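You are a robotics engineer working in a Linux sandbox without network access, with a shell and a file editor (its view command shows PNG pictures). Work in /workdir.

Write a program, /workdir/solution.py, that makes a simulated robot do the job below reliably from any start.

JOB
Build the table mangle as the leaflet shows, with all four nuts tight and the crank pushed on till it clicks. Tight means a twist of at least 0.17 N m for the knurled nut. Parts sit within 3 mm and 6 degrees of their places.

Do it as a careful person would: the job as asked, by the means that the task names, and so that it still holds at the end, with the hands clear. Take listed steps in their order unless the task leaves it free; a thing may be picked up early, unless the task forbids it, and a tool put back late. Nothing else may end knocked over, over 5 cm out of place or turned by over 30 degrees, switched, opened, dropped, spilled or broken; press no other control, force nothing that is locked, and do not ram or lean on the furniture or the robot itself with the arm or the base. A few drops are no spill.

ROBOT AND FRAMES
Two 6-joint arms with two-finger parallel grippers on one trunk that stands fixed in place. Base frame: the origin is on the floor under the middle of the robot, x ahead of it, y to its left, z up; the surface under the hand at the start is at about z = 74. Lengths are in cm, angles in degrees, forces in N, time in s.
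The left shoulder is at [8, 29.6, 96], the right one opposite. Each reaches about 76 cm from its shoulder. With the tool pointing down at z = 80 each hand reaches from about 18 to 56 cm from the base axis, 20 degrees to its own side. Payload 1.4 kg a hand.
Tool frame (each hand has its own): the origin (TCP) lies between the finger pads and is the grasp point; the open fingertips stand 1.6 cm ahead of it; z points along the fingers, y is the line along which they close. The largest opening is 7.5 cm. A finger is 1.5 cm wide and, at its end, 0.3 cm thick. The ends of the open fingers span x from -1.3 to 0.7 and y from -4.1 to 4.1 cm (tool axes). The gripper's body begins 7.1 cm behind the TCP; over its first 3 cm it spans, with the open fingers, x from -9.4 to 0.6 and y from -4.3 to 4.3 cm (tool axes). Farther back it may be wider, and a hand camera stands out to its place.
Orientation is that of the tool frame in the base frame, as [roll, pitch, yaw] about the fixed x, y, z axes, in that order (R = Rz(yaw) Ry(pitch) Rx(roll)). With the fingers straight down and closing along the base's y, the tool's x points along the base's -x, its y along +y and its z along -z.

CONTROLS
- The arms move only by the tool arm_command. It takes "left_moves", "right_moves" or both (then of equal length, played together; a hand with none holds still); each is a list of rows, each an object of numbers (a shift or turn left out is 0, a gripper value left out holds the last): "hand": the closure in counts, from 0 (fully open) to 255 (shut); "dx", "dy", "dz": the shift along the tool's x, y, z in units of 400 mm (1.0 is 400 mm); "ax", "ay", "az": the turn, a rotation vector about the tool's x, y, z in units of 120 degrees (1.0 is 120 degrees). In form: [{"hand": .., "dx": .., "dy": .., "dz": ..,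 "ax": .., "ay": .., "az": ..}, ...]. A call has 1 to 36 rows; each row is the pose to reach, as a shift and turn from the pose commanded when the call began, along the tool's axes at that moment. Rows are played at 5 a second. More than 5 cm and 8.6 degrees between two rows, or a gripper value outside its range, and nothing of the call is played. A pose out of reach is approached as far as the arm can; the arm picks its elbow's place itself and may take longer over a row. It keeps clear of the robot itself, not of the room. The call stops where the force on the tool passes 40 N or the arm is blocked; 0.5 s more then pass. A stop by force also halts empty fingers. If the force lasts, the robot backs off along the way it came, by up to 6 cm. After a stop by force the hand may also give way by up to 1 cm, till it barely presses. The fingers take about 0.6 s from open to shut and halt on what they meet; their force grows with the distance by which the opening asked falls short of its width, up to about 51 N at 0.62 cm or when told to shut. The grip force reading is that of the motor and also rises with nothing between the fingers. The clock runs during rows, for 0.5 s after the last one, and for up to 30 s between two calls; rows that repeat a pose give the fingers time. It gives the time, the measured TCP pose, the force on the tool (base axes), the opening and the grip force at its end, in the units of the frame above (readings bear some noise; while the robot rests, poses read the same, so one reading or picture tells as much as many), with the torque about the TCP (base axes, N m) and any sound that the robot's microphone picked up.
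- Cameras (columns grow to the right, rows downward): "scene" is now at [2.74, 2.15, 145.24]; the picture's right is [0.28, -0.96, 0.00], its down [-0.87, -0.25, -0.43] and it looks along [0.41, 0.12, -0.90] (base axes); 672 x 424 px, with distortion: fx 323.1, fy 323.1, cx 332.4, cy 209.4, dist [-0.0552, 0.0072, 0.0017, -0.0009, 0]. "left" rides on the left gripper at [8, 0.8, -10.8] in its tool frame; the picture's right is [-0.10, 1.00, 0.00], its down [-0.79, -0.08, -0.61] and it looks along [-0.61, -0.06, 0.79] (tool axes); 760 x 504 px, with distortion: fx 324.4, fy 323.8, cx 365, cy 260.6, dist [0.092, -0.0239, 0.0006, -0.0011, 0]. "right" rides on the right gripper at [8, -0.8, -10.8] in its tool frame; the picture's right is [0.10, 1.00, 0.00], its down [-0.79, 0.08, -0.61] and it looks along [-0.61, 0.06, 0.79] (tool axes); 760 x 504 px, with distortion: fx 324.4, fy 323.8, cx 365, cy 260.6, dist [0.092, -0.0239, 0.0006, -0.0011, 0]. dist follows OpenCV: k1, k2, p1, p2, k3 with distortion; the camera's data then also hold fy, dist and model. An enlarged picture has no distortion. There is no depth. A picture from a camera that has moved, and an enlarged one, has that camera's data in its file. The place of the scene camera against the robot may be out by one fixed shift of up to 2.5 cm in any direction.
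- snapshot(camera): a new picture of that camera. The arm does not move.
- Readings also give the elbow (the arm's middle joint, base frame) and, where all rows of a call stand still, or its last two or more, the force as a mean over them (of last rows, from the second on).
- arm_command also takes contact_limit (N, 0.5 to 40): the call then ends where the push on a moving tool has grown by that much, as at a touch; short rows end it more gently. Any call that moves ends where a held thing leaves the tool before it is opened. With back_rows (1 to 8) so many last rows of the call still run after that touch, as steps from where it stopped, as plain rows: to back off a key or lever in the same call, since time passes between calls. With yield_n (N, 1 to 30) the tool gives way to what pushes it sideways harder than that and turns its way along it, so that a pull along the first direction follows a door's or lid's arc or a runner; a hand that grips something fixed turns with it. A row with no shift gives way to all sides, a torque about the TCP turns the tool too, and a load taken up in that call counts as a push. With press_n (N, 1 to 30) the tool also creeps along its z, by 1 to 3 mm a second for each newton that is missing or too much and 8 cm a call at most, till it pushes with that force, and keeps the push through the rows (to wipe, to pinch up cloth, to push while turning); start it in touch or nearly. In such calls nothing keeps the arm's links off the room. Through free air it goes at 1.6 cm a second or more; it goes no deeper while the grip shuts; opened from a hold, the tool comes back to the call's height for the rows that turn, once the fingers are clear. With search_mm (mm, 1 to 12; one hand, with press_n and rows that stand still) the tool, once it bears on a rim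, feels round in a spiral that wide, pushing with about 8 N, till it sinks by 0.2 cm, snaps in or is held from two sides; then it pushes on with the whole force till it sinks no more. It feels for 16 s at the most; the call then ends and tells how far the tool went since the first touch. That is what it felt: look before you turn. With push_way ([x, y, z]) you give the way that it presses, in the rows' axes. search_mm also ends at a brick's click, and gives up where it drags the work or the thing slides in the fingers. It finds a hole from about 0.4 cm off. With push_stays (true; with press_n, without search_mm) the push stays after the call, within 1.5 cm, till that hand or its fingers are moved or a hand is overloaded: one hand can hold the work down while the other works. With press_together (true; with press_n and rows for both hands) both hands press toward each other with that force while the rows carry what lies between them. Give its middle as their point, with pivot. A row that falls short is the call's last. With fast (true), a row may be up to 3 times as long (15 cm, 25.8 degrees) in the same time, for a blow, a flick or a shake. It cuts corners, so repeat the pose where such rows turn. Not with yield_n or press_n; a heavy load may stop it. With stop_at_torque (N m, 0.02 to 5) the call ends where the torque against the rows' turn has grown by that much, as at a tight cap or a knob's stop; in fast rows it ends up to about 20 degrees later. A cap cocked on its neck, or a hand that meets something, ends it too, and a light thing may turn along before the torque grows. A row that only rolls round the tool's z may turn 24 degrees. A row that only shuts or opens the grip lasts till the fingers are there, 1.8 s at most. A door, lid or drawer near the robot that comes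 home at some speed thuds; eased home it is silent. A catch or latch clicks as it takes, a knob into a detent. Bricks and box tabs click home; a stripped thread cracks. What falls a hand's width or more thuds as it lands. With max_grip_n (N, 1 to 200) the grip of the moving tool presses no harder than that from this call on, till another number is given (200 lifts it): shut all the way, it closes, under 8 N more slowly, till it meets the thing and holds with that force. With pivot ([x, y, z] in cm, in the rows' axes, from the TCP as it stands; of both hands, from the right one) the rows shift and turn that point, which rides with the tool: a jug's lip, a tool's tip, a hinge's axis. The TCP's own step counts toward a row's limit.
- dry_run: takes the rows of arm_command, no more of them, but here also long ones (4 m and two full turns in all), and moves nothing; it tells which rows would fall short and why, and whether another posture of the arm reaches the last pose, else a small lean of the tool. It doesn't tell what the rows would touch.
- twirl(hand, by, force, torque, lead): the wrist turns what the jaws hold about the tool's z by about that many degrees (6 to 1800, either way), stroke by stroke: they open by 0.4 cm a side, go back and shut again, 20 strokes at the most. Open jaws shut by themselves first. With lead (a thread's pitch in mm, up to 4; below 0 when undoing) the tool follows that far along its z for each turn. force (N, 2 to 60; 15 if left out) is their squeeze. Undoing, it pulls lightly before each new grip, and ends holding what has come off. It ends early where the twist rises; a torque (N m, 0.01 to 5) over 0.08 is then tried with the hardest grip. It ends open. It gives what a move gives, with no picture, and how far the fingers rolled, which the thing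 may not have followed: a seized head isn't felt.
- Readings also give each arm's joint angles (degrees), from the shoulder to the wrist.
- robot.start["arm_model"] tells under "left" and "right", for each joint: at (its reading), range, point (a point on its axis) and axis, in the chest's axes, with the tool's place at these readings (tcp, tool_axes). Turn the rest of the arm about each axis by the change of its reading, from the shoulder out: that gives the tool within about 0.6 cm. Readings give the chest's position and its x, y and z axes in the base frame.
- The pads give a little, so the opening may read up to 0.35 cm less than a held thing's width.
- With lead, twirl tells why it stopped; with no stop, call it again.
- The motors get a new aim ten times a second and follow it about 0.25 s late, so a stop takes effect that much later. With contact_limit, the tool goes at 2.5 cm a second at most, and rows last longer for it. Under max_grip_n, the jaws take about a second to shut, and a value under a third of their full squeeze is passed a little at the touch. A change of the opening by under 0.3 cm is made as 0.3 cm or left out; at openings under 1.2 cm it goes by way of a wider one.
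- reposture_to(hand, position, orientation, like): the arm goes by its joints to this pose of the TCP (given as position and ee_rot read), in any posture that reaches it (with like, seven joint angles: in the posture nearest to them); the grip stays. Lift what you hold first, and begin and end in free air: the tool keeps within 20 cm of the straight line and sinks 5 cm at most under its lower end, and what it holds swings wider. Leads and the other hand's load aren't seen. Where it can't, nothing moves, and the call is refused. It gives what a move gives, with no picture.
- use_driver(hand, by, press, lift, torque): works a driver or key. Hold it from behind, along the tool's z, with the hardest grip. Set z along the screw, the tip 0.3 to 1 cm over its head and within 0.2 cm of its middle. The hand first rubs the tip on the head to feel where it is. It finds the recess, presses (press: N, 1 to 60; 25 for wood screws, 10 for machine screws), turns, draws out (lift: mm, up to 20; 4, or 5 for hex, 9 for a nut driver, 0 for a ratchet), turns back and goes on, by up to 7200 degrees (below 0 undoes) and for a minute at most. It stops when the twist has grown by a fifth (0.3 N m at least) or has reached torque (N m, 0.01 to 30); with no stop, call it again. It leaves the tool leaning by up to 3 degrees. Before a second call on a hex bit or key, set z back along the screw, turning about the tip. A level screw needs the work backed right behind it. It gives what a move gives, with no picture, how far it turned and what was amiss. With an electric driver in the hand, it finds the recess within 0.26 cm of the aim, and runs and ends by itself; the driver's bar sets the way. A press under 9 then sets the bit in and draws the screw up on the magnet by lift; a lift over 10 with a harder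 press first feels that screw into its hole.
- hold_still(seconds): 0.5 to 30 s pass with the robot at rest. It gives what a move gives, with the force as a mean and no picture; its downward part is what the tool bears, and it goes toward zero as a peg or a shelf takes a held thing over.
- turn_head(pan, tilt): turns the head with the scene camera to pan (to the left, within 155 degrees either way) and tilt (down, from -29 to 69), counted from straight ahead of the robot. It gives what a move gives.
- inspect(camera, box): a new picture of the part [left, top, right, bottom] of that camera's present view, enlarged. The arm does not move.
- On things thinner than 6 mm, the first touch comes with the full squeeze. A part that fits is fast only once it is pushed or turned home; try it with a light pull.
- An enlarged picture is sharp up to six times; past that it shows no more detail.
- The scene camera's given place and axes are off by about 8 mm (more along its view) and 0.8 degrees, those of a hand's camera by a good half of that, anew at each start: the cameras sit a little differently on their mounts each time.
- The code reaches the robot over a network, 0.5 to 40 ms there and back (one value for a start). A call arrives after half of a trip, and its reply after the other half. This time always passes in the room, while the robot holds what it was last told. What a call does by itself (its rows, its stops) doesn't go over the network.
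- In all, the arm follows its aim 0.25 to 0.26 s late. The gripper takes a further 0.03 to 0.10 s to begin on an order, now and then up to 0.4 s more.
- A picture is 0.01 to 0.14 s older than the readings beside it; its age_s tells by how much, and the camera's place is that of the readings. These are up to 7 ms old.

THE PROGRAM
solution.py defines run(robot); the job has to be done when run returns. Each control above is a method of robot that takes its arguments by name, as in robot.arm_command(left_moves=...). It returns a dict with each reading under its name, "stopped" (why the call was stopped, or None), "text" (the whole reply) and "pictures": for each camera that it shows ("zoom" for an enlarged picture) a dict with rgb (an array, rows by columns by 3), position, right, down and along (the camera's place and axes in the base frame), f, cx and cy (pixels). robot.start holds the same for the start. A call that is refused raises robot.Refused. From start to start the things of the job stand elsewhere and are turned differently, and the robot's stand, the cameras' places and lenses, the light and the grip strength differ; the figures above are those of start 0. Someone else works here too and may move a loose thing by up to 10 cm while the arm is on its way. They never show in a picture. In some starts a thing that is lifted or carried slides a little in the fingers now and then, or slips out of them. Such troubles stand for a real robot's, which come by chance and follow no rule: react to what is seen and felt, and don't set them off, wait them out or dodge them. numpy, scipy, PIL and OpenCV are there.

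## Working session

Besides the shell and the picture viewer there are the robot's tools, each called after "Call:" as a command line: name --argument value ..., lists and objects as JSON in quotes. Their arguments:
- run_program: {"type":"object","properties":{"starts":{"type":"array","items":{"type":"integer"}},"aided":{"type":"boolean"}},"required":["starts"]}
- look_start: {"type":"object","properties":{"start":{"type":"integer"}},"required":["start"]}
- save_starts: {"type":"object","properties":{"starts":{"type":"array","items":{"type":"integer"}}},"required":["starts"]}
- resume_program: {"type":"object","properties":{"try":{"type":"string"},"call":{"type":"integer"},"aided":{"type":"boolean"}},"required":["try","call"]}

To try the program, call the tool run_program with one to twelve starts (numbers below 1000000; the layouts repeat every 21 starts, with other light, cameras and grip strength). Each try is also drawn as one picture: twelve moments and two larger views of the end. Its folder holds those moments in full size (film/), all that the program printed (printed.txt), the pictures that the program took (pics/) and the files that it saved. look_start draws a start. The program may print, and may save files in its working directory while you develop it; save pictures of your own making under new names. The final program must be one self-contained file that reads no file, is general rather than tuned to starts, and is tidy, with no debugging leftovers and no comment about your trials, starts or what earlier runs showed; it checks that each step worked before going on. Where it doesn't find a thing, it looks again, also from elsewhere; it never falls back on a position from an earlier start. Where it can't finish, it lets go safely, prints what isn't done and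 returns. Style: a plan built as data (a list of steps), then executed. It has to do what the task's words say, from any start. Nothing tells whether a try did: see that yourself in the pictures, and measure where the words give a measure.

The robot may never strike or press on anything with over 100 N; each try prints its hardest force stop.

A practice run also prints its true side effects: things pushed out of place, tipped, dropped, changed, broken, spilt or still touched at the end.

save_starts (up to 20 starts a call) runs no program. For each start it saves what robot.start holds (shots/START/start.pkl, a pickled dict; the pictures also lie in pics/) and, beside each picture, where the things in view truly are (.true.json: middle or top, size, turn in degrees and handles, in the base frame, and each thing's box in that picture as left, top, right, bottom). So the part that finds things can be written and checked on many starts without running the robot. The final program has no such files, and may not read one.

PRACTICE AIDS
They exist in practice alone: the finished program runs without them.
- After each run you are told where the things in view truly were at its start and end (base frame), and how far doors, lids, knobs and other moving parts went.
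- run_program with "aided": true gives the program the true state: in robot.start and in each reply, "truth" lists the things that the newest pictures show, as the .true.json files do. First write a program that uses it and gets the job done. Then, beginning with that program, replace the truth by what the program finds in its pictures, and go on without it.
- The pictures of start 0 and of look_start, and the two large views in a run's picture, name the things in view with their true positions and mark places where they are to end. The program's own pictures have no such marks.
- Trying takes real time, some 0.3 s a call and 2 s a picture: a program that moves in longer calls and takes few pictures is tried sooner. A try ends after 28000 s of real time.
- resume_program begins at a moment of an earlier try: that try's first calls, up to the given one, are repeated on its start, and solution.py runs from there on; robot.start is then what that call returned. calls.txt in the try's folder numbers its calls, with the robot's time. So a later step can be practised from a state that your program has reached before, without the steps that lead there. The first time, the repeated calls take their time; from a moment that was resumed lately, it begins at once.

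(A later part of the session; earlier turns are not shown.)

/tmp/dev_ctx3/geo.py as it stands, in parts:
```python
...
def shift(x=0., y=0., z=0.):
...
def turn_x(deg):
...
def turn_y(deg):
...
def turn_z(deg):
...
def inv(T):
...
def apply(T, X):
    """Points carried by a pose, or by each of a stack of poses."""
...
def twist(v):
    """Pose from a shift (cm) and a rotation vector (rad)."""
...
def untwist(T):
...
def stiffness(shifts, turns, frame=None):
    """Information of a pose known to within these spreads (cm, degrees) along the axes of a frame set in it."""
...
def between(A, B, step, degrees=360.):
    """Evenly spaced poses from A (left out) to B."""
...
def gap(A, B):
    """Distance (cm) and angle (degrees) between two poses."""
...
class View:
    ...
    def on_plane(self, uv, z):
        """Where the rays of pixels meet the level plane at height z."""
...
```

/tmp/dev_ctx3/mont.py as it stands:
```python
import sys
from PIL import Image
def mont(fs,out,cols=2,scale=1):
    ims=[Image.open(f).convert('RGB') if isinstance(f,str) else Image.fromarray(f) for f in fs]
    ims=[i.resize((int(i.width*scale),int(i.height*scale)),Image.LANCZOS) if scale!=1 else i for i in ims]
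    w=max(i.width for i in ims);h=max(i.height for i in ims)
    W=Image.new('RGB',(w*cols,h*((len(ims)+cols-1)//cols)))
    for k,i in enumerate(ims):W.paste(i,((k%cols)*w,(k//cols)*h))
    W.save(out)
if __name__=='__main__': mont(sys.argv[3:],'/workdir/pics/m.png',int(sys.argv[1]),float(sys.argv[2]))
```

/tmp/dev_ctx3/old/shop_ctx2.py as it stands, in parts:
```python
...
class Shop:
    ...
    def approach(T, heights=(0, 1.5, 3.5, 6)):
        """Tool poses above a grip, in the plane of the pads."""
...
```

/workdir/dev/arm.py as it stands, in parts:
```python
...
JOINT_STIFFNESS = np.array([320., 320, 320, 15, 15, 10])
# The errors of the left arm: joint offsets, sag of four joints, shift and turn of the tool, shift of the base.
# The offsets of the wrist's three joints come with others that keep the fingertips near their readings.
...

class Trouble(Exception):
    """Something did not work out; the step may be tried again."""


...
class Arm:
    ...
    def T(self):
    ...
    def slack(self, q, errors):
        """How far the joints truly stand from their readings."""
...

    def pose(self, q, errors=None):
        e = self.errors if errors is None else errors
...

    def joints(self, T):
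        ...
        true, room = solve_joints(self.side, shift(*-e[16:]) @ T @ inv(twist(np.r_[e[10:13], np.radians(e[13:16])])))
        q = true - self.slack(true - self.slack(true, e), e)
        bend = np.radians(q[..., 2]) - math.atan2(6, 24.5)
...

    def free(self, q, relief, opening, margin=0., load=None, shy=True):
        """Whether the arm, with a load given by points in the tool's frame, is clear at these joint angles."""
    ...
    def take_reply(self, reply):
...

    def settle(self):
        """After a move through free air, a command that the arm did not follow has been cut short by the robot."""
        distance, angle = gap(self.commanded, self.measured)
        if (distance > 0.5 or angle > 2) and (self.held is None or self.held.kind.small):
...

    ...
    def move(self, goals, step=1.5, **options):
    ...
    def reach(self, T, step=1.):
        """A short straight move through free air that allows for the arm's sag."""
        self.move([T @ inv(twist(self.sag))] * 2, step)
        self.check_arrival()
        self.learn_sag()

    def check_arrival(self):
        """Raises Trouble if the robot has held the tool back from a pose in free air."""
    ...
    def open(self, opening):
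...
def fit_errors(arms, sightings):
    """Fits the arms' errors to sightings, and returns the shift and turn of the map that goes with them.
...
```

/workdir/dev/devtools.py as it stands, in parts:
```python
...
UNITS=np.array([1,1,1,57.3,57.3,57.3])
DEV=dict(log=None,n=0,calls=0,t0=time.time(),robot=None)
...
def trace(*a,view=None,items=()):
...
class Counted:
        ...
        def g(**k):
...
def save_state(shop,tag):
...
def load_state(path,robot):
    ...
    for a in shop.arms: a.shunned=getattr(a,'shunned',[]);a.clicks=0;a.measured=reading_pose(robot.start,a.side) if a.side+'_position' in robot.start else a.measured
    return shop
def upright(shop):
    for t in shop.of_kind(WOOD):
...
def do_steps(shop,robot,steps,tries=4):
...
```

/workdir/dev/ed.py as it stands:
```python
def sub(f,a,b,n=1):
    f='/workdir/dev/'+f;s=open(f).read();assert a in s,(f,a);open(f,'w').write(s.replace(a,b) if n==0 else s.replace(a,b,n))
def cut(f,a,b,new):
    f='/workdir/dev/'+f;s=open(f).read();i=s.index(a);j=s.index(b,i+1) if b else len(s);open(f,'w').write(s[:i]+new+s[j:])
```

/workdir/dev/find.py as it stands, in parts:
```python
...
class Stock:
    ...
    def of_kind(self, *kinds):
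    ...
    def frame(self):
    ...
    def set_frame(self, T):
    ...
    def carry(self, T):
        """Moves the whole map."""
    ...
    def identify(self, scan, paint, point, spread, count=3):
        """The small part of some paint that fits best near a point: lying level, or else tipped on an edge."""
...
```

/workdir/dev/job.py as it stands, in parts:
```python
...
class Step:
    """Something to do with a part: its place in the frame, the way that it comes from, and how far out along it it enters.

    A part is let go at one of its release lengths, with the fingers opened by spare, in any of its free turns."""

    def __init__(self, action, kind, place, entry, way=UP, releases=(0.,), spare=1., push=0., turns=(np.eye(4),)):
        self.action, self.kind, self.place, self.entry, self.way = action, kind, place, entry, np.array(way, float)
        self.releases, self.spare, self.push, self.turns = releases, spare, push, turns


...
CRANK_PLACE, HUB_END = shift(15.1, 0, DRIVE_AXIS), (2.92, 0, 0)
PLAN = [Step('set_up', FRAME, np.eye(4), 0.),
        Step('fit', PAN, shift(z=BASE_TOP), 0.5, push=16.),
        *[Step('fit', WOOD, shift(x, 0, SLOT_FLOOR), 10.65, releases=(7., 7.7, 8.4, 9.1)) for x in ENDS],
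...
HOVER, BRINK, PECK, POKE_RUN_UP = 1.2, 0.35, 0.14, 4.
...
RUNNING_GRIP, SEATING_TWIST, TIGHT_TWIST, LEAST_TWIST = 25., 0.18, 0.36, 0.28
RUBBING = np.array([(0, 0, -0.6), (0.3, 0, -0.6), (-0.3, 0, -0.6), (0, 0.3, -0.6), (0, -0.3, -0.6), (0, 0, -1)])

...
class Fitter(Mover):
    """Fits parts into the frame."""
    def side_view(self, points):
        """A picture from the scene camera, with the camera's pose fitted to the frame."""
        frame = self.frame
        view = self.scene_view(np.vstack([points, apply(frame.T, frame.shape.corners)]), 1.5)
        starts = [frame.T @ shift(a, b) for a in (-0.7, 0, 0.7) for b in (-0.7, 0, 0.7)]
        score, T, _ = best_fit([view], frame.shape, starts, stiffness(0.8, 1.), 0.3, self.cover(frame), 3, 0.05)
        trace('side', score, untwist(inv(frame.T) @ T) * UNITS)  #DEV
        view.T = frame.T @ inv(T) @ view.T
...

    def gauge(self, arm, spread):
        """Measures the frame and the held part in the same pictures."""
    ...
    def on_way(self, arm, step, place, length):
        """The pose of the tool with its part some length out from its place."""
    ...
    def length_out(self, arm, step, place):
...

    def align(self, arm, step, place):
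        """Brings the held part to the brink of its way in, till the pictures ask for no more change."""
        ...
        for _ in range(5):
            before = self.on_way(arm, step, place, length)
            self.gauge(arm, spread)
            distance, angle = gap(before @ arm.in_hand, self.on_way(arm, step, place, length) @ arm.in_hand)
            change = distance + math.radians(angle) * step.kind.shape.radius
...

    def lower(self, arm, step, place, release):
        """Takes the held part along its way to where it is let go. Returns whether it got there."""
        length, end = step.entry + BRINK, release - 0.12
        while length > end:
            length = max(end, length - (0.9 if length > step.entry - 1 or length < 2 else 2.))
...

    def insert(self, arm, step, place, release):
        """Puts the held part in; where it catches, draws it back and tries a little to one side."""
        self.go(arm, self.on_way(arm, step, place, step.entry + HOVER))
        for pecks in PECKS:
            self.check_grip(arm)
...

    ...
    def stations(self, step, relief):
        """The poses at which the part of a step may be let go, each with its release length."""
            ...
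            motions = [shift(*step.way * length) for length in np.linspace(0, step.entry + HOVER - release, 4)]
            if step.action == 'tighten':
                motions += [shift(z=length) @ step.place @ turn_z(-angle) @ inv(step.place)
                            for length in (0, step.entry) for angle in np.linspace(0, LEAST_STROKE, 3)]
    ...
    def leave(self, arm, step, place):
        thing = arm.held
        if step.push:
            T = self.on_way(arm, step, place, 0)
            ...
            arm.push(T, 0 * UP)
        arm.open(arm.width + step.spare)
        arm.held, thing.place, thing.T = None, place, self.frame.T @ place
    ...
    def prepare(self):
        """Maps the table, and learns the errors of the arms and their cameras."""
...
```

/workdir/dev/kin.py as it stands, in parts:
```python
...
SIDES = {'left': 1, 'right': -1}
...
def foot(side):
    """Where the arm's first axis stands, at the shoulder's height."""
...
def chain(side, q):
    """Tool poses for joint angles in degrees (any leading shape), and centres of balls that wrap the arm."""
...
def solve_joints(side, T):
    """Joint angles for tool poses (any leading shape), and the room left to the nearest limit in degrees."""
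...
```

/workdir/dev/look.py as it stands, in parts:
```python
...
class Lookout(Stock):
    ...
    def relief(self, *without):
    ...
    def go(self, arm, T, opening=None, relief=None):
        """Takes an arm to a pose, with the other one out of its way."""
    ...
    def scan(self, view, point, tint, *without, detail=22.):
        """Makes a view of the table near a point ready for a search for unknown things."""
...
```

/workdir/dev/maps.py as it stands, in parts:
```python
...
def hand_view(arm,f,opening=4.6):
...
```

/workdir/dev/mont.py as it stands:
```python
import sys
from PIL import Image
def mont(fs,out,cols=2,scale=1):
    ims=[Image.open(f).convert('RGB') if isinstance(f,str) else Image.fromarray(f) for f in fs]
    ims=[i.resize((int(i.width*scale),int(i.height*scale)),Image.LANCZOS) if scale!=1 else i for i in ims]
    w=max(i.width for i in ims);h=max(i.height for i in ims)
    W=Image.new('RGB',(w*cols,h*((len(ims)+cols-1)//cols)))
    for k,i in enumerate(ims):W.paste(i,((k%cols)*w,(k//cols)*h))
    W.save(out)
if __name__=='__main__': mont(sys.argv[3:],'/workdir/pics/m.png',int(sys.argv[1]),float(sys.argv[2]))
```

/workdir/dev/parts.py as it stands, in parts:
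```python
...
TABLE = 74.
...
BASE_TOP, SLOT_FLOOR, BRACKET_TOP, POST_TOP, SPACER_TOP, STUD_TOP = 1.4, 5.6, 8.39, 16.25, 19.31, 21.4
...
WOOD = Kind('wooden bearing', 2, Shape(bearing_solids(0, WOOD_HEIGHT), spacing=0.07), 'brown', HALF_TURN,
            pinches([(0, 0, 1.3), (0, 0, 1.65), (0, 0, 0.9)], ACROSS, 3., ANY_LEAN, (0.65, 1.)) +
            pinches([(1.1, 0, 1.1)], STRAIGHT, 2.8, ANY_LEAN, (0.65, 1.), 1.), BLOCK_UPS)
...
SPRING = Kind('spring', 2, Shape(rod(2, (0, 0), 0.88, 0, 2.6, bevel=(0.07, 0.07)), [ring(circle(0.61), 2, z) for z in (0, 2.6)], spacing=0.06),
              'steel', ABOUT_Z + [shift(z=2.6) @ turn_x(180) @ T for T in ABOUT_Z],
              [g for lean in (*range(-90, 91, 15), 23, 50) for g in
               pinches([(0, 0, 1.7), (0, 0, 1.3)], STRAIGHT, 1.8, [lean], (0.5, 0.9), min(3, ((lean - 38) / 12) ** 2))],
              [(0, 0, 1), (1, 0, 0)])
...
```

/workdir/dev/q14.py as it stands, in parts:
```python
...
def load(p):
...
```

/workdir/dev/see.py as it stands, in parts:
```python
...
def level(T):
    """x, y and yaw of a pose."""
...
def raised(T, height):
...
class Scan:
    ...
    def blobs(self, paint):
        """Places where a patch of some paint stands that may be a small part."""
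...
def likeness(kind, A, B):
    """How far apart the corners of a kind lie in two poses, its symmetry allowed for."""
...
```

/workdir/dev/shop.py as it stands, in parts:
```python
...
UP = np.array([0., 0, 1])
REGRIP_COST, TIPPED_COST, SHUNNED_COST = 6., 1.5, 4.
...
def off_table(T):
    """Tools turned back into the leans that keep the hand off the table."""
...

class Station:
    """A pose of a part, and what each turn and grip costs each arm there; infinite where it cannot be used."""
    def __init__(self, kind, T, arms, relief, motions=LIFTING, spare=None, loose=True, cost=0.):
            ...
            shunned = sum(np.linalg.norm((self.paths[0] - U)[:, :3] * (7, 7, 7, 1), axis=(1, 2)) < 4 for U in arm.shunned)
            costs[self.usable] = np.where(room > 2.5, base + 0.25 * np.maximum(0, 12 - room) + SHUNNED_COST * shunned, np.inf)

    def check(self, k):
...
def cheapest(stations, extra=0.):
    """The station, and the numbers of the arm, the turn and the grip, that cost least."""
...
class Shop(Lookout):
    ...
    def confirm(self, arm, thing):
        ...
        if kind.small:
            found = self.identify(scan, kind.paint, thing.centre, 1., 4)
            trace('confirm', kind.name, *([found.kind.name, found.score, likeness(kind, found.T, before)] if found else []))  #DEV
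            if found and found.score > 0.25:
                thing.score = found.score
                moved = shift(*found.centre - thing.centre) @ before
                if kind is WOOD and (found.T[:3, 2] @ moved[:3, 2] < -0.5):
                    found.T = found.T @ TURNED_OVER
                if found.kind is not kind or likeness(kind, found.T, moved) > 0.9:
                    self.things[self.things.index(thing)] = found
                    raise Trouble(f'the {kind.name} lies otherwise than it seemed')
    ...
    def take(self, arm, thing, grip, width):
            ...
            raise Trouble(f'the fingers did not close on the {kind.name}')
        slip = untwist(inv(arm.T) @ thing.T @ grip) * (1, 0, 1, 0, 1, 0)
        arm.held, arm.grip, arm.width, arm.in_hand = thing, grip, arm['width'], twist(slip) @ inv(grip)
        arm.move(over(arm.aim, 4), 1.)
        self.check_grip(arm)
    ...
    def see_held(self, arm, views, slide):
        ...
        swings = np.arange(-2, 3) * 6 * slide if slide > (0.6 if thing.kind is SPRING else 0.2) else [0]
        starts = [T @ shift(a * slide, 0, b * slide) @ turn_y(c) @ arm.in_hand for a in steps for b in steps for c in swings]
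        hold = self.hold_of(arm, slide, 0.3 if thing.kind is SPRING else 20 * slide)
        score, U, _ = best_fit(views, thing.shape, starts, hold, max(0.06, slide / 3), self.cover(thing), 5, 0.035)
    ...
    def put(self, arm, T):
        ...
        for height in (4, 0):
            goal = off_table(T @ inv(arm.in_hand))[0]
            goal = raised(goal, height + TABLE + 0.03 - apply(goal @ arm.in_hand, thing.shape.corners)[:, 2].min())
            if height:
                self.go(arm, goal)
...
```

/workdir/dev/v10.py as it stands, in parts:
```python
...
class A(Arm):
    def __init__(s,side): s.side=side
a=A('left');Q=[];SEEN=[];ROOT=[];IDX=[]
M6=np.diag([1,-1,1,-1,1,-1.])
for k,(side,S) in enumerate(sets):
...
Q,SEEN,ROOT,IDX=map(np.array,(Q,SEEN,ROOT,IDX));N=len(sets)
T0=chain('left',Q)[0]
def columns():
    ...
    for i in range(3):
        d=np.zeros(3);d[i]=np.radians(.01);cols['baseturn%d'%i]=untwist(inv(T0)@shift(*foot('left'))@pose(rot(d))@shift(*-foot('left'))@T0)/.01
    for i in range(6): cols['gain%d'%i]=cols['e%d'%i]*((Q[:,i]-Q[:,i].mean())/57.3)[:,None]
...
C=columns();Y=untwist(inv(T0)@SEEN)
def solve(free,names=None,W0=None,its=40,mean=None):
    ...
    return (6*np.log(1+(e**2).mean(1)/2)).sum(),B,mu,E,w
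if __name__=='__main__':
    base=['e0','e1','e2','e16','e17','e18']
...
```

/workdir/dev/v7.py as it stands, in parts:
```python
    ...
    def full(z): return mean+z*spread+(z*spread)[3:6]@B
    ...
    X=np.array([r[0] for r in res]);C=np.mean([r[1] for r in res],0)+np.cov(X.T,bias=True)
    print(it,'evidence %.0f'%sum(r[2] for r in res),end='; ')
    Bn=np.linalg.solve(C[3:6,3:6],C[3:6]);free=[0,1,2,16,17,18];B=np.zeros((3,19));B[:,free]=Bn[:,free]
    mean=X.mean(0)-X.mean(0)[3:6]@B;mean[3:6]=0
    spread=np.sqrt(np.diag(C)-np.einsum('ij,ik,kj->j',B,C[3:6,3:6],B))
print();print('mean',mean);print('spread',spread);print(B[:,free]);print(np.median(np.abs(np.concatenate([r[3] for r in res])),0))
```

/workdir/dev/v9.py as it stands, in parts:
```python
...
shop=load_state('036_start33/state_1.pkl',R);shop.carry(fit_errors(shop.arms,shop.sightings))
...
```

```bash
cd /workdir/dev; cat > v11.py <<'EOF'
from v10 import *
def em(names,coupled,its=150,show=True):
    J=np.stack([C[n] for n in names],-1);n=len(names);wi=[names.index('e%d'%i) for i in(3,4,5)];ci=[names.index(c) for c in coupled]
    mu=np.zeros(n);B=np.zeros((3,n));sp=np.full(n,.5);sp[wi]=2;wt=np.ones(len(Q))
    for it in range(its):
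        L=np.diag(sp);L[:,wi]+=B.T*sp[wi];S=L@L.T;Si=np.linalg.inv(S);G=ROOT@J*wt[:,None,None];r=(ROOT@Y[...,None])[...,0]*wt[:,None]
        H=np.array([np.einsum('nij,nik->jk',G[IDX==k],G[IDX==k]) for k in range(N)]);g=np.array([np.einsum('nij,ni->j',G[IDX==k],r[IDX==k]) for k in range(N)])
        P=np.linalg.inv(H+Si);A_=(Si-Si@P@Si).sum(0)+np.eye(n)*.3;A_[wi,wi]+=100
        mu=np.linalg.solve(A_,(Si@P@g[...,None])[...,0].sum(0))
        X=(P@(g+Si@mu)[...,None])[...,0];Cv=P.mean(0)+(X-mu).T@(X-mu)/N
        Bn=np.linalg.solve(Cv[np.ix_(wi,wi)],Cv[wi]);B=np.zeros((3,n));B[:,ci]=Bn[:,ci]
        sp=np.sqrt(np.diag(Cv)-np.einsum('ij,ik,kj->j',B,Cv[np.ix_(wi,wi)],B))
        E=Y-(J@X[IDX][...,None])[...,0];e=(ROOT@E[...,None])[...,0];wt=(1+(e**2).mean(1)/2)**-.5
    ev=(6*np.log(1+(e**2).mean(1)/2)).sum()+.5*np.einsum('ki,ij,kj->',X-mu,Si,X-mu)+.5*np.linalg.slogdet(np.eye(n)+S@H)[1].sum()
    print('evidence %.0f'%ev)
    if show:
        for i,nm in enumerate(names): print('  %-10s %5.2f ±%.2f'%(nm,mu[i],sp[i]),B[:,i] if i in ci else '')
    return E,X
if __name__=='__main__':
    e19=['e%d'%i for i in range(19)];bt=['baseturn%d'%i for i in range(3)]
    em(e19,['e0','e1','e2','e16','e17','e18'],show=False)
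    E,X=em(e19+bt,['e16','e17','e18']+bt)
    W=np.einsum('nij,nj->ni',T0[:,:3,:3],E[:,:3]);az=-np.radians(Q[:,0]);rad=W[:,0]*np.cos(az)+W[:,1]*np.sin(az)
    for lo,hi in((0,45),(45,70),(70,100),(100,130),(130,180)):
        k=(Q[:,2]>lo)&(Q[:,2]<=hi);print(lo,hi,k.sum(),'radial mean %.2f median|.| %.2f'%(np.median(rad[k]),np.median(np.abs(rad[k]))),'z %.2f'%np.median(W[k,2]),'corr with J4 %.2f'%np.corrcoef(rad[k],X[IDX[k],3])[0,1])
    k=np.argmax(X[:,3]);print(X[k]);print(np.c_[Q,W][IDX==k])
EOF
python3 v11.py
```

```text
evidence 1007
evidence 942
  e0          0.05 ±0.02 
  e1          0.47 ±0.02 
  e2          0.13 ±0.02 
  e3         -0.01 ±2.40 
  e4         -0.07 ±1.57 
  e5          0.00 ±2.07 
  e6          0.38 ±0.03 
  e7          0.27 ±0.02 
  e8          0.69 ±0.05 
  e9         -0.52 ±0.03 
  e10         0.04 ±0.02 
  e11        -0.01 ±0.01 
  e12        -0.11 ±0.01 
  e13        -0.07 ±0.02 
  e14        -0.11 ±0.03 
  e15        -0.03 ±0.11 
  e16         0.23 ±0.01 [ 0.39 -0.02  0.  ]
  e17         0.11 ±0.02 [-0.01 -0.13  0.07]
  e18         0.02 ±0.01 [-0.07 -0.02 -0.  ]
  baseturn0   0.01 ±0.02 [ 0.01 -0.04  0.  ]
  baseturn1  -0.72 ±0.02 [-0.01 -0.03  0.  ]
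  baseturn2  -0.06 ±0.02 [ 0.   -0.25 -0.02]
0 45 40 radial mean 0.06 median|.| 0.22 z 0.10 corr with J4 -0.46
45 70 53 radial mean -0.01 median|.| 0.14 z -0.00 corr with J4 -0.07
70 100 63 radial mean 0.06 median|.| 0.16 z -0.03 corr with J4 0.24
100 130 30 radial mean 0.01 median|.| 0.10 z 0.03 corr with J4 -0.07
130 180 56 radial mean -0.04 median|.| 0.14 z -0.00 corr with J4 -0.02
[ 0.04  0.47  0.13  5.75  0.26  2.    0.38  0.27  0.69 -0.52  0.04 -0.01 -0.11 -0.07 -0.1  -0.04  2.49  0.15 -0.42  0.04 -0.79 -0.17]
[[ 55.83  18.78  94.48  62.2  131.27  70.64   0.16  -0.26  -0.03]
 [-53.22  14.79  84.95  81.4   51.31 -95.54  -0.02  -0.03   0.3 ]
 [ -4.3   45.75  66.75  68.38 115.09 -35.76  -0.39   0.62   0.08]
 [-28.77  -5.04 146.02  13.83  72.16  80.01  -0.05   0.25   0.24]
 [-11.43 -14.59 150.24  23.43  64.43 -98.96  -0.16  -0.04  -0.01]
 [-68.29  -2.9  147.11   5.93  48.98 -81.15   0.31  -0.4    0.21]]
```

```bash
cd /workdir/dev; cat > /tmp/e.py <<'EOF'
from ed import *
cut('arm.py','# The errors of the left','\n\nclass Trouble','''# The errors of the left arm: joint offsets, sag of four joints, shift and turn of the tool, shift and turn of the foot.
# The offsets of the wrist's three joints come with a move of the foot that keeps the fingertips near their readings.
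ERROR_MEAN = np.array([0.05, 0.47, 0.13, 0, 0, 0, 0.38, 0.27, 0.69, -0.52, 0.04, 0, -0.11, -0.07, -0.11, 0, 0.23, 0.11, 0, 0, -0.72, -0.06])
ERROR_SPREAD = np.r_[[0.08] * 3, 2.4, 1.7, 2.1, [0.15] * 4, [0.06] * 3, 0.15, 0.15, 0.3, [0.06] * 6]
ERROR_COUPLING = np.c_[np.zeros((3, 16)), [(0.39, -0.01, -0.07, 0.01, -0.01, 0), (-0.02, -0.13, -0.02, -0.04, -0.03, -0.25),
                                           (0, 0.07, 0, 0, 0, -0.02)]]
ERROR_SIGNS = {side: np.r_[[1] * 10, [1, sign, 1, sign, 1, sign] * 2] for side, sign in SIDES.items()}
''')
cut('arm.py','    def pose(self, q, errors=None):','        q = true - self.slack','''    def ends(self, errors):
        """How the whole arm is moved at its foot, and the tool at its end."""
        tool_move, foot_move = (twist(np.r_[e[:3], np.radians(e[3:])]) for e in (errors[10:16], errors[16:]))
        return shift(*foot(self.side)) @ foot_move @ shift(*-foot(self.side)), tool_move

    def pose(self, q, errors=None):
        e = self.errors if errors is None else errors
        foot_move, tool_move = self.ends(e)
        return foot_move @ chain(self.side, q + self.slack(q, e))[0] @ tool_move

    def joints(self, T):
        """The readings that put the tool at these poses, and the room left to the limits."""
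        e, (foot_move, tool_move) = self.errors, self.ends(self.errors)
        true, room = solve_joints(self.side, inv(foot_move) @ T @ inv(tool_move))
''')
sub('devtools.py',"    return shop\ndef upright","""    if len(shop.left.errors)!=len(ERROR_MEAN):
        for a in shop.arms: a.errors=ERROR_MEAN*ERROR_SIGNS[a.side]
        shop.carry(fit_errors(shop.arms,shop.sightings))
    return shop
def upright""")
EOF
PYTHONPATH=.:$PYTHONPATH python3 /tmp/e.py; sed -n '/^def twist/,/^def untwist/p' geo.py; python3 v3.py | cut -c1-32,100-190 | awk '{print $1,$2,$3,$4,$5,$6,$(NF-1),$NF}' | paste - -; python3 v9.py
```

```text
def twist(v):
    """Pose from a shift (cm) and a rotation vector (rad)."""
    return pose(rot(v[3:6]), v[:3])


def untwist(T):
0 [ 0.13 -0.14 -0.2 -0.13] 9/0.41 7/0.83	1 [ 0.17 0.13 -0.05 -0.15] 9/0.35 7/0.53
2 [ 0.4 0.04 -0.2 -0.26] 9/0.51 7/0.88	3 [ 0.27 0.15 -0.17 -0.3 9/0.39 7/0.85
4 [ 0.19 0.07 -0.14 -0.08] 9/0.37 7/0.65	5 [ 0.07 -0.03 -0.13 0.52] 9/0.36 7/0.50
6 [ 0.21 0.09 -0.18 0.42] 9/0.49 7/0.69	7 [ 0.09 0.02 -0.19 0.36] 9/0.50 7/1.24
8 [ 0.06 0.03 -0.18 0.32] 9/0.51 7/0.64	9 [ 0.14 0.08 -0.18 0.64] 9/0.31 7/0.58
10 [ 0.13 -0.01 -0.2 -0.07] 9/0.37 7/0.60	11 [ 0.18 0.15 -0.17 0.37] 9/0.92 7/0.46
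12 [ 0.24 0.07 -0.2 -0.11] 9/0.65 7/0.41	13 [ 0.17 0.03 -0.18 0.11] 9/0.29 7/0.41
14 [ 0.25 0.04 -0.21 0. 9/0.84 7/0.84	15 [ 0.18 0.11 -0.21 -0.13] 9/0.65 7/0.59
16 [ 0.24 -0.03 -0.14 -0.33] 9/0.55 7/0.94	17 [ 0.15 0.12 -0.15 0.05] 9/0.39 7/0.34
18 [ 0.04 -0.02 -0.02 0.77] 9/0.81 7/0.59	19 [ 0.18 -0.04 -0.2 0.22] 9/0.39 7/0.40
[ 0.06  0.47  0.16  5.39  0.28  2.05  0.36  0.37  0.63 -0.48 -0.01 -0.02 -0.02 -0.29  0.03 -0.02  2.32  0.15 -0.4   0.03 -0.77 -0.17]
[ 0.11  0.12 -0.21  0.22 -0.13  0.05]
361 [54.25  8.37 75.1 ] 0.6343591376270151 [54.26  8.39 75.16] [ 1.06  0.06 57.29] eye [52.63 16.69 93.41]
399 [ 35.99 -32.52  75.1 ] 0.6628905541982879 [ 36.08 -32.72  74.96] [ 0.37 -1.49 57.28] eye [ 28.76 -19.17  84.31]
439 [43.65  9.7  75.1 ] 0.6124340983927935 [43.65  9.7  75.11] [ 0.37 -0.   57.3 ] eye [39.48  3.41 93.32]
[ 56.  19.  94.  62. 131.  71.] [-0.37  0.1   0.27] [-0.39 -0.35 -0.02] 2.9
[-53.  15.  85.  81.  51. -96.] [-0.31 -0.1  -0.05] [-0.19 -0.07  0.2 ] 1.6
[  42.   63.   39.   76.   51. -108.] [ 1.09 -0.01 -0.63] [-0.11  0.92 -0.27] 7.7
[ -4.  46.  67.  68. 115. -36.] [ 0.5  -0.69 -0.08] [ 2.3  -0.22 -0.49] 4.5
[-29.  -5. 146.  14.  72.  80.] [ 0.08 -0.22 -0.18] [ 1.79  0.14 -0.19] 1.0
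[ 41.   7. 140. -14.  69. -46.] [ 0.25  0.13 -0.31] [-0.14  1.8  -0.26] 4.7
[ 78.  31.  87.  41. 109. -88.] [ 0.28 -0.8   0.03] [2.25 0.56 0.18] 5.0
[-11. -15. 150.  23.  64. -99.] [-0.01  0.07  0.1 ] [-0.    0.25 -0.14] 1.1
[-68.  -3. 147.   6.  49. -81.] [-0.22  0.33 -0.07] [-0.66 -0.25 -0.26] 2.0
```

```bash
cd /workdir/dev; cat > v12.py <<'EOF'
from v11 import *
e19=['e%d'%i for i in range(19)];bt=['baseturn%d'%i for i in range(3)]
E,X=em(e19+bt,['e16','e17','e18']+bt,show=False)
W=np.einsum('nij,nj->ni',T0[:,:3,:3],E[:,:3]);az=-np.radians(Q[:,0]);rad=W[:,0]*np.cos(az)+W[:,1]*np.sin(az)
names=[s[5] for _,S in sets for s in S]
for i in np.argsort(Q[:,2]):
    if Q[i,2]<50 and (abs(X[IDX[i],3])>2.2 or abs(rad[i])>.6): print(Q[i].round(0),'J4 %.1f'%X[IDX[i],3],'rad %.2f'%rad[i],W[i],names[i])
EOF
python3 v12.py | cut -c1-120
cat > v9.py <<'EOF'
from maps import *
shop=load_state('036_start33/state_1.pkl',R)
for r in pickle.load(open('/workdir/runs/036_start33/rec.pkl','rb')):
    if r[0] in(319,320,356,394): print(r[0],r[1],r[2][:3,3],r[3][:3,3],gap(r[2],r[3]),r[4])
v=hand_view(shop.left,'/workdir/runs/036_start33/pics/361_zoom');print((v.T@inv(shop.left.mount))[:3,3],chain('left',v.q)[0][:3,3],v.on_plane(np.array([80,490.]),76.6))
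print([(t.kind.name,t.centre) for t in shop.of_kind(SPRING,WOOD)])
EOF
python3 v9.py
```

```text
320 left [52.68  7.5  83.02] [52.7   7.3  83.03] (0.2041853321124825, 0.301827683275739) [-2.9  0.4 -0.6]
356 left [ 33.25 -33.32  84.88] [ 33.3  -33.46  85.1 ] (0.26430716829317275, 0.3112012110818797) [-0.5  0.7  0. ]
394 left [44.08  8.77 83.07] [44.27  8.76 83.07] (0.19034477883982975, 0.47331266200579736) [-0.2 -0.8  0.7]
[52.7   8.72 82.47] [52.77  7.37 83.02] [47.1   4.73 76.6 ]
[('wooden bearing', array([52.59,  8.78, 75.1 ])), ('spring', array([44.97,  4.33, 75.3 ])), ('spring', array([ 29.88, -15.68,  76.25]))]Traceback (most recent call last):
  File "/workdir/dev/v12.py", line 1, in <module>
    from v11 import *
  File "/workdir/dev/v11.py", line 1, in <module>
    from v10 import *
  File "/workdir/dev/v10.py", line 27, in <module>
    C=columns();Y=untwist(inv(T0)@SEEN)
  File "/workdir/dev/v10.py", line 17, in columns
    e=np.zeros(19);e[i]=.01;cols['e%d'%i]=untwist(inv(T0)@a.pose(Q,e))/.01
                                                          ~~~~~~^^^^^
  File "/workdir/dev/arm.py", line 97, in pose
    foot_move, tool_move = self.ends(e)
                           ~~~~~~~~~^^^
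  File "/workdir/dev/arm.py", line 92, in ends
    tool_move, foot_move = (twist(np.r_[e[:3], np.radians(e[3:])]) for e in (errors[10:16], errors[16:]))
    ^^^^^^^^^^^^^^^^^^^^
  File "/workdir/dev/arm.py", line 92, in <genexpr>
    tool_move, foot_move = (twist(np.r_[e[:3], np.radians(e[3:])]) for e in (errors[10:16], errors[16:]))
                            ~~~~~^^^^^^^^^^^^^^^^^^^^^^^^^^^^^^^^^
  File "/workdir/dev/geo.py", line 61, in twist
    return pose(rot(v[3:6]), v[:3])
                ~~~^^^^^^^^
  File "/workdir/dev/geo.py", line 15, in rot
    return cv2.Rodrigues(np.array(v, float))[0]
           ~~~~~~~~~~~~~^^^^^^^^^^^^^^^^^^^^
cv2.error: OpenCV(4.12.0) /io/opencv/modules/calib3d/src/calibration_base.cpp:131: error: (-2:Unspecified error) in function 'void cv::Rodrigues(cv::InputArray, cv::OutputArray, cv::OutputArray)'
> Input matrix must be 1x3 or 3x1 for a rotation vector, or 3x3 for a rotation matrix:
>     '((srcSz == Size(3, 1) || srcSz == Size(1, 3)) && srccn == 1) || (srcSz == Size(1, 1) && srccn == 3) || (srcSz == Size(3, 3) && srccn == 1)'
> where
>     'srcSz' is [1 x 0]
```

```bash
cd /workdir/dev; python3 - <<'EOF'
s=open('v10.py').read()
s=s.replace("    def __init__(s,side): s.side=side\n","    def __init__(s,side): s.side=side\n    def pose(s,q,e): return shift(*e[16:])@chain(s.side,q+s.slack(q,e))[0]@twist(np.r_[e[10:13],np.radians(e[13:16])])\n")
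open('v10.py','w').write(s)
EOF
python3 v12.py | cut -c1-120
```

```text
evidence 942
[  1.  57.  27.  84.  99. -62.] J4 -3.3 rad 0.54 [ 0.54 -0.4  -0.85] frame
[ 21.  73.  28.  65. 119.  39.] J4 -3.0 rad 0.22 [ 0.32  0.22 -0.03] feed board
[  25.   65.   28.   82.  101. -105.] J4 -2.2 rad -1.14 [-1.43 -0.38  0.49] feed board
[ 67.  66.  30.  84. 101. -97.] J4 -3.0 rad 0.12 [-0.09 -0.17  0.21] top rail
[  26.   64.   31.   80.   55. -111.] J4 2.4 rad -0.30 [-0.43 -0.21  0.11] feed board
[-65.  72.  31.  80.  49. -63.] J4 -3.1 rad -0.22 [-0.1  -0.2   0.21] top roller
[ 16.  70.  31.  74. 106. -77.] J4 2.4 rad -1.16 [-1.35 -0.48  0.2 ] feed board
[21. 66. 33. 82. 99. 30.] J4 -3.0 rad 0.26 [ 0.38  0.26 -0.06] feed board
[ 64.  67.  35.  82. 107. -95.] J4 0.3 rad 0.65 [-0.12 -0.78  0.27] top rail
[ 11.  65.  35.  67.  54. -63.] J4 -3.1 rad 0.14 [ 0.13 -0.07 -0.38] frame
[ 27.  60.  37.  81. 110.  61.] J4 -3.1 rad -0.30 [-0.18  0.32  0.39] feed board
[  57.   59.   37.   73.   93. -102.] J4 -0.6 rad 1.09 [ 1.15 -0.56 -0.69] top rail
[ 56.  65.  38.  79. 127. 109.] J4 2.4 rad -0.62 [-0.78  0.21  1.02] feed board
[-33.  51.  39.  79. 100.  66.] J4 2.4 rad -0.35 [ 0.05 -0.73 -0.31] top roller
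[ -7.  57.  41.  77. 116. -79.] J4 -7.0 rad 1.39 [ 1.34  0.48 -0.47] top roller
[  54.   46.   46.   67.  111. -104.] J4 -3.0 rad -0.01 [ 0.14  0.11 -0.16] frame
[ 29.  56.  47.  65. 120. -59.] J4 3.9 rad -0.16 [-0.09  0.17 -0.2 ] feed board
[36. 54. 47. 76. 66. 92.] J4 1.9 rad 1.22 [1.7  0.26 0.28] feed board
[ 17.  51.  47.  68.  82. 110.] J4 3.9 rad -0.51 [-0.51  0.06 -0.24] feed board
[36. 60. 48. 66. 60. 64.] J4 -3.3 rad 0.34 [ 0.32 -0.14  0.01] feed board
[ -55.   51.   49.   69.   80. -108.] J4 2.4 rad -0.15 [-0.27 -0.   -0.29] top roller
```

```bash
cd /workdir/dev; cat > v9.py <<'EOF'
from maps import *
for r in pickle.load(open('/workdir/runs/036_start33/rec.pkl','rb')):
    if r[0]>=400: print(r[0],r[1],r[2][:3,3],r[3][:3,3],np.array(gap(r[2],r[3])),r[4],solve_joints('left',r[2])[0].round(0),solve_joints('left',r[3])[0].round(0))
EOF
python3 v9.py; rm -f ../pics/m.png; d=../runs/036_start33; python3 mont.py 2 0.7 $d/dbg/045.jpg $d/dbg/046.jpg
```

```text
400 left [43.37  8.39 80.9 ] [43.53  8.38 80.84] [0.17 0.18] [ 0.6  0.6 -1.3] [24. 39. 92. 43. 90. 82.] [24. 40. 91. 43. 90. 82.]
401 left [31.43 10.7  94.34] [32.03 11.19 95.41] [1.32 1.74] [ 0.7  3.  25.7] [36. 15. 95. 64. 89.  1.] [36. 14. 94. 65. 90.  1.]
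404 left [30.46 10.72 93.5 ] [30.17 10.33 92.53] [1.09 1.22] [-1.6  0.4 -0.2] [38. 16. 96. 65. 89.  2.] [38. 17. 97. 63. 89.  2.]
405 left [30.15 10.35 94.55] [29.99 10.37 94.29] [0.3  0.34] [ 0.1  0.7 -1.6] [38. 16. 94. 68. 89.  2.] [38. 16. 94. 67. 88.  2.]
406 left [53.44 19.47 80.88] [53.18 19.36 80.7 ] [0.34 0.41] [-2.8  0.5  0.5] [12. 64. 44. 67. 90.  9.] [12. 64. 46. 66. 89. 10.]
```

View /workdir/pics/m.png

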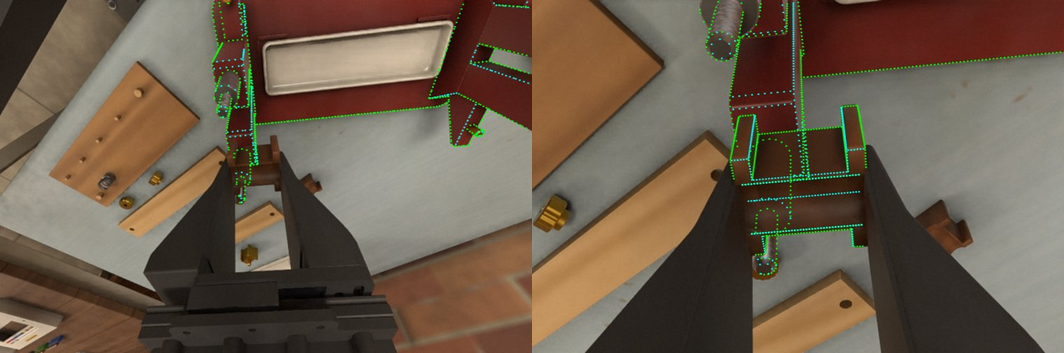

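```bash
cd /workdir/dev; grep -E "^c40[5-7] (held|frame)" ../runs/036_start33/log.txt | cut -c1-150; cat > v9.py <<'EOF'
from maps import *
shop=load_state('036_start33/state_1.pkl',R);L=shop.left
r=[r for r in pickle.load(open('/workdir/runs/036_start33/rec.pkl','rb')) if r[0]==406][0]
T=L.pose(solve_joints('left',r[2])[0])
for dz in (0,-2,-4,-5): print(L.joints(raised(T,dz)))
EOF
python3 v9.py; sed -n '/^def between/,/^def gap/p' geo.py
```

```text
c407 held wooden bearing 0.72 [0.41 0.00 0.07 0.22 -30.48 -0.11] #47
(array([11.53, 64.45, 44.32, 66.52, 89.58,  9.35]), np.float64(12.22205523444632))
(array([11.54, 65.49, 46.87, 62.93, 89.58,  9.36]), np.float64(13.243260384325277))
(array([11.55, 66.92, 48.67, 59.71, 89.58,  9.36]), np.float64(13.964810738941816))
(array([11.55, 67.76, 49.33, 58.21, 89.58,  9.37]), np.float64(14.226475500404817))
def between(A, B, step, degrees=360.):
    """Evenly spaced poses from A (left out) to B."""
    distance, angle = gap(A, B)
    n = max(1, math.ceil(max(distance / step, angle / degrees)))
    turn, way = rvec(inv(A) @ B), B[:3, 3] - A[:3, 3]
    return np.array([pose(A[:3, :3] @ rot(turn * k / n), A[:3, 3] + way * k / n) for k in range(1, n + 1)])


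def gap(A, B):
```

```bash
cd /workdir/dev; cat > /tmp/e.py <<'EOF'
from ed import *
# rest
sub('arm.py','''    def settle(self):
        """After a move through free air, a command that the arm did not follow has been cut short by the robot."""
''','''    def rest(self):
        """Waits till the arm has stopped swaying."""
        for count in range(6):
            before = self.measured
            self.take_reply(self.robot.hold_still(seconds=0.5))
            trace('rest', count, gap(before, self.measured)) if gap(before, self.measured)[0] > 0.08 else 0  #DEV
            if gap(before, self.measured)[0] < 0.08:
                break

    def settle(self):
        """After a move through free air, a command that the arm did not follow has been cut short by the robot."""
        self.rest()
''')
sub('arm.py','''        self.move([T @ inv(twist(self.sag))] * 2, step)
        self.check_arrival()
''','''        self.move([T @ inv(twist(self.sag))] * 2, step)
        self.rest()
        self.check_arrival()
''')
# anchored priors
sub('move.py','''        frame = self.frame
        hold = stiffness((spread, spread, 0.1 + spread / 3), (0.2 + spread, 0.2 + spread, 0.2 + 2 * spread))
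        steps = np.arange(-1, 2) * spread if spread > 0.2 else [0]
        starts = [frame.T @ shift(a, b) for a in steps for b in steps]
''','''        frame, steps = self.frame, np.arange(-1, 2) * spread
        hold = stiffness((spread, spread, 0.1 + spread / 3), (0.2 + spread, 0.2 + spread, 0.2 + 2 * spread), shift(*frame.shape.centre))
        upright = shift(*frame.centre) @ turn_z(level(frame.T)[2]) @ shift(*-frame.shape.centre)
        starts = [upright @ shift(a, b) for a in steps for b in steps] if spread > 0.2 else [frame.T]
''')
sub('shop.py','''        starts = [T @ shift(a * slide, 0, b * slide) @ turn_y(c) @ arm.in_hand for a in steps for b in steps for c in swings]
''','''        in_hand = between_pads(arm.in_hand, arm.grip) if slide > 0.2 else arm.in_hand
        starts = [T @ shift(a * slide, 0, b * slide) @ turn_y(c) @ in_hand for a in steps for b in steps for c in swings]
''')
sub('shop.py','''        slip = untwist(inv(arm.T) @ thing.T @ grip) * (1, 0, 1, 0, 1, 0)
        arm.held, arm.grip, arm.width, arm.in_hand = thing, grip, arm['width'], twist(slip) @ inv(grip)
''','''        arm.held, arm.grip, arm.width, arm.in_hand = thing, grip, arm['width'], between_pads(inv(arm.T) @ thing.T, grip)
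''')
sub('shop.py','''class Station:''','''def between_pads(in_hand, grip):
    """The nearest pose in the hand that the pads allow: that of the grip but for a slide and a swing."""
    return twist(untwist(in_hand @ grip) * (1, 0, 1, 0, 1, 0)) @ inv(grip)


class Station:''')
sub('shop.py','''            costs[self.usable] = np.where(room > 2.5, base + 0.25 * np.maximum(0, 12 - room) + SHUNNED_COST * shunned, np.inf)
''','''            cramped = (0.25 if loose else 0.7) * np.maximum(0, 12 - room)
            costs[self.usable] = np.where(room > 2.5, base + cramped + SHUNNED_COST * shunned, np.inf)
''')
sub('shop.py','''            goal = off_table(T @ inv(arm.in_hand))[0]
            goal = raised(goal, height + TABLE + 0.03 - apply(goal @ arm.in_hand, thing.shape.corners)[:, 2].min())
''','''            goals = [off_table(U)[0] for U in (T @ inv(arm.in_hand), *between(T @ inv(arm.in_hand), T @ arm.grip, 9., 5.))]
            goals = [raised(U, height + TABLE + 0.03 - apply(U @ arm.in_hand, thing.shape.corners)[:, 2].min()) for U in goals]
            goal = next((U for U in goals if arm.joints(U)[1] > 1), goals[-1])
''')
sub('shop.py','''            found = self.identify(scan, kind.paint, thing.centre, 1., 4)
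''','''            found = self.identify(scan, kind.paint, thing.centre, 1., 4)
            for point in scan.blobs(kind.paint):
                if 0.8 < np.linalg.norm((point - thing.centre)[:2]) < 3.5 and not (found and found.score > 0.5):
                    found = max(found, self.identify(scan, kind.paint, point, 1., 4), key=lambda t: t.score if t else 0)
''')
sub('shop.py','''                if found.kind is not kind or likeness(kind, found.T, moved) > 0.9:
''','''                if found.kind is not kind or likeness(kind, found.T, moved) > 0.9 or gap(moved, before)[0] > 2:
''')
# pan and first stop
sub('job.py','''    A part is let go at one of its release lengths, with the fingers opened by spare, in any of its free turns."""

    def __init__(self, action, kind, place, entry, way=UP, releases=(0.,), spare=1., push=0., turns=(np.eye(4),)):''',
'''    A part is let go at one of its release lengths, with the fingers opened by spare, in any of its free turns.
    It goes in straight, unless it has a path of shifts and tilts."""

    def __init__(self, action, kind, place, entry, way=UP, releases=(0.,), spare=1., path=(), turns=(np.eye(4),)):''')
sub('job.py',"self.releases, self.spare, self.push, self.turns = releases, spare, push, turns","self.releases, self.spare, self.path, self.turns = releases, spare, path, turns")
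sub('job.py',"0.5, push=16.),","0.5, path=ROCKING),")
sub('job.py',"PLAN = [Step('set_up'","""# The pan goes between its ribs with one corner first, then with one side, then whole.
PAN_CORNER = shift(10, -2.75, BASE_TOP)
ROCKING = [PAN_CORNER @ shift(x, y, z) @ turn_y(pitch) @ turn_x(roll) @ inv(PAN_CORNER) for x, y, z, pitch, roll in
           [(-0.45, 0.4, 0.85, 4, 8), (-0.45, 0.4, -0.2, 4, 8), (0.6, 0.4, -0.2, 4, 8), (0.6, 0.4, -0.1, 0, 8),
            (0.3, -0.7, -0.1, 0, 8), (0.3, -0.7, -0.15, 0, 0), (0, 0, -0.3, 0, 0)]]
PLAN = [Step('set_up'""")
cut('job.py','RUBBING = ','\n\n# ----','')
cut('job.py','        if step.push:','        arm.open(arm.width + step.spare)','')
sub('job.py','''        length, end = step.entry + BRINK, release - 0.12
''','''        if step.path:
            arm.move([self.frame.T @ motion @ place @ inv(twist(arm.sag) @ arm.in_hand) for motion in step.path], 0.25)
            trace('rocked', untwist(inv(self.frame.T @ place) @ arm.T @ arm.in_hand) * UNITS, np.array(arm['wrist_force']))  #DEV
            return self.length_out(arm, step, place) < 0.2
        length, end = step.entry + BRINK, release - 0.12
''')
sub('job.py','''            if step.action == 'tighten':
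''','''            motions += [raised(motion, 0.8) for motion in step.path]
            if step.action == 'tighten':
''')
cut('job.py','    def align(','    def lower(','''    def approach(self, arm, step, place):
        """Carries the held part to where its way in begins, far enough out for the errors of the map."""
        lengths = step.entry + HOVER + np.arange(0, 6.1, 0.75)
        q, room = arm.joints(np.array([self.on_way(arm, step, place, length) for length in lengths]))
        clear = arm.free(q, self.relief(), arm.opening, 1.2, apply(arm.in_hand, step.kind.skin), shy=False)
        self.go(arm, self.on_way(arm, step, place, lengths[np.argmax(clear | (np.r_[room[1:], 0] < 4))]))

    def align(self, arm, step, place):
        """Brings the held part to the brink of its way in, till the pictures ask for no more change."""
        length, first = max(step.entry + HOVER, self.length_out(arm, step, place)), None
        for _ in range(6):
            before = self.on_way(arm, step, place, length) @ arm.in_hand, self.on_way(arm, step, place, length)
            if first:
                self.set_frame(first[0])
                arm.in_hand = first[1]
            self.gauge(arm, 0.12 if first else 0.5)
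            distance, angle = gap(before[0], self.on_way(arm, step, place, length) @ inv(before[1]) @ before[0])
            change = distance + math.radians(angle) * step.kind.shape.radius
            trace('align', step.kind.name, length, change, untwist(inv(self.frame.T @ place) @ arm.held.T) * UNITS, 'sag', arm.sag * UNITS)  #DEV
            if first and change < 0.15:
                break
            if change > 0.6:
                arm.reach(self.on_way(arm, step, place, length), 0.5)
            if not first and length < step.entry + HOVER + 1.6:
                first = self.frame.T, arm.in_hand
            length = step.entry + (BRINK if first else HOVER)
            arm.reach(self.on_way(arm, step, place, length), 0.3 if first else 0.8)

''')
sub('job.py','''        self.go(arm, self.on_way(arm, step, place, step.entry + HOVER))
        for pecks''','''        self.approach(arm, step, place)
        for pecks''')
sub('job.py','''            before = self.on_way(arm, step, place, length) @ arm.in_hand, self.on_way(arm, step, place, length)
''','''            before = self.on_way(arm, step, place, length)
''')
sub('job.py',"gap(before[0], self.on_way(arm, step, place, length) @ inv(before[1]) @ before[0])","gap(before @ arm.in_hand, self.on_way(arm, step, place, length) @ arm.in_hand)")
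EOF
PYTHONPATH=.:$PYTHONPATH python3 /tmp/e.py; cat > e11.py <<'EOF'
from devtools import *
@guarded
def run(robot):
    shop=Fitter(robot);DEV['shop']=shop
    shop.prepare();save_state(shop,'map')
    do_steps(shop,robot,[0,1,2,3,4,5,6,7,8,9,10,11,12,19,21,22],6)
EOF
python3 build.py e11; cat > d10.py <<'EOF'
from maps import *
import builtins,time
shop=load_state('036_start33/state_0.pkl',R)
for i in (1,2,4,6,8,10,11,12,19,21):
    st=PLAN[i];s=cheapest(list(shop.stations(st,shop.relief(*shop.of_kind(st.kind)))));print(i,st.kind.name,s[1:],s[0].costs.min())
EOF
python3 d10.py
```

```text
2878 lines
1 drip pan (np.int64(0), np.int64(0), np.int64(37)) 0.6399999999999999
2 wooden bearing (np.int64(0), np.int64(0), np.int64(71)) 1.35
4 drive roller (np.int64(0), np.int64(0), np.int64(6)) 0.0
6 brass bearing (np.int64(0), np.int64(0), np.int64(22)) 0.0
8 spring (np.int64(0), np.int64(6), np.int64(24)) 1.5
10 top rail (np.int64(0), np.int64(0), np.int64(6)) 0.0
11 knurled nut (np.int64(0), np.int64(0), np.int64(22)) 0.0
12 knurled nut (np.int64(0), np.int64(3), np.int64(22)) 0.0
19 feed board (np.int64(0), np.int64(0), np.int64(12)) 0.0
21 crank (np.int64(0), np.int64(0), np.int64(94)) 0.16000000000000003
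```

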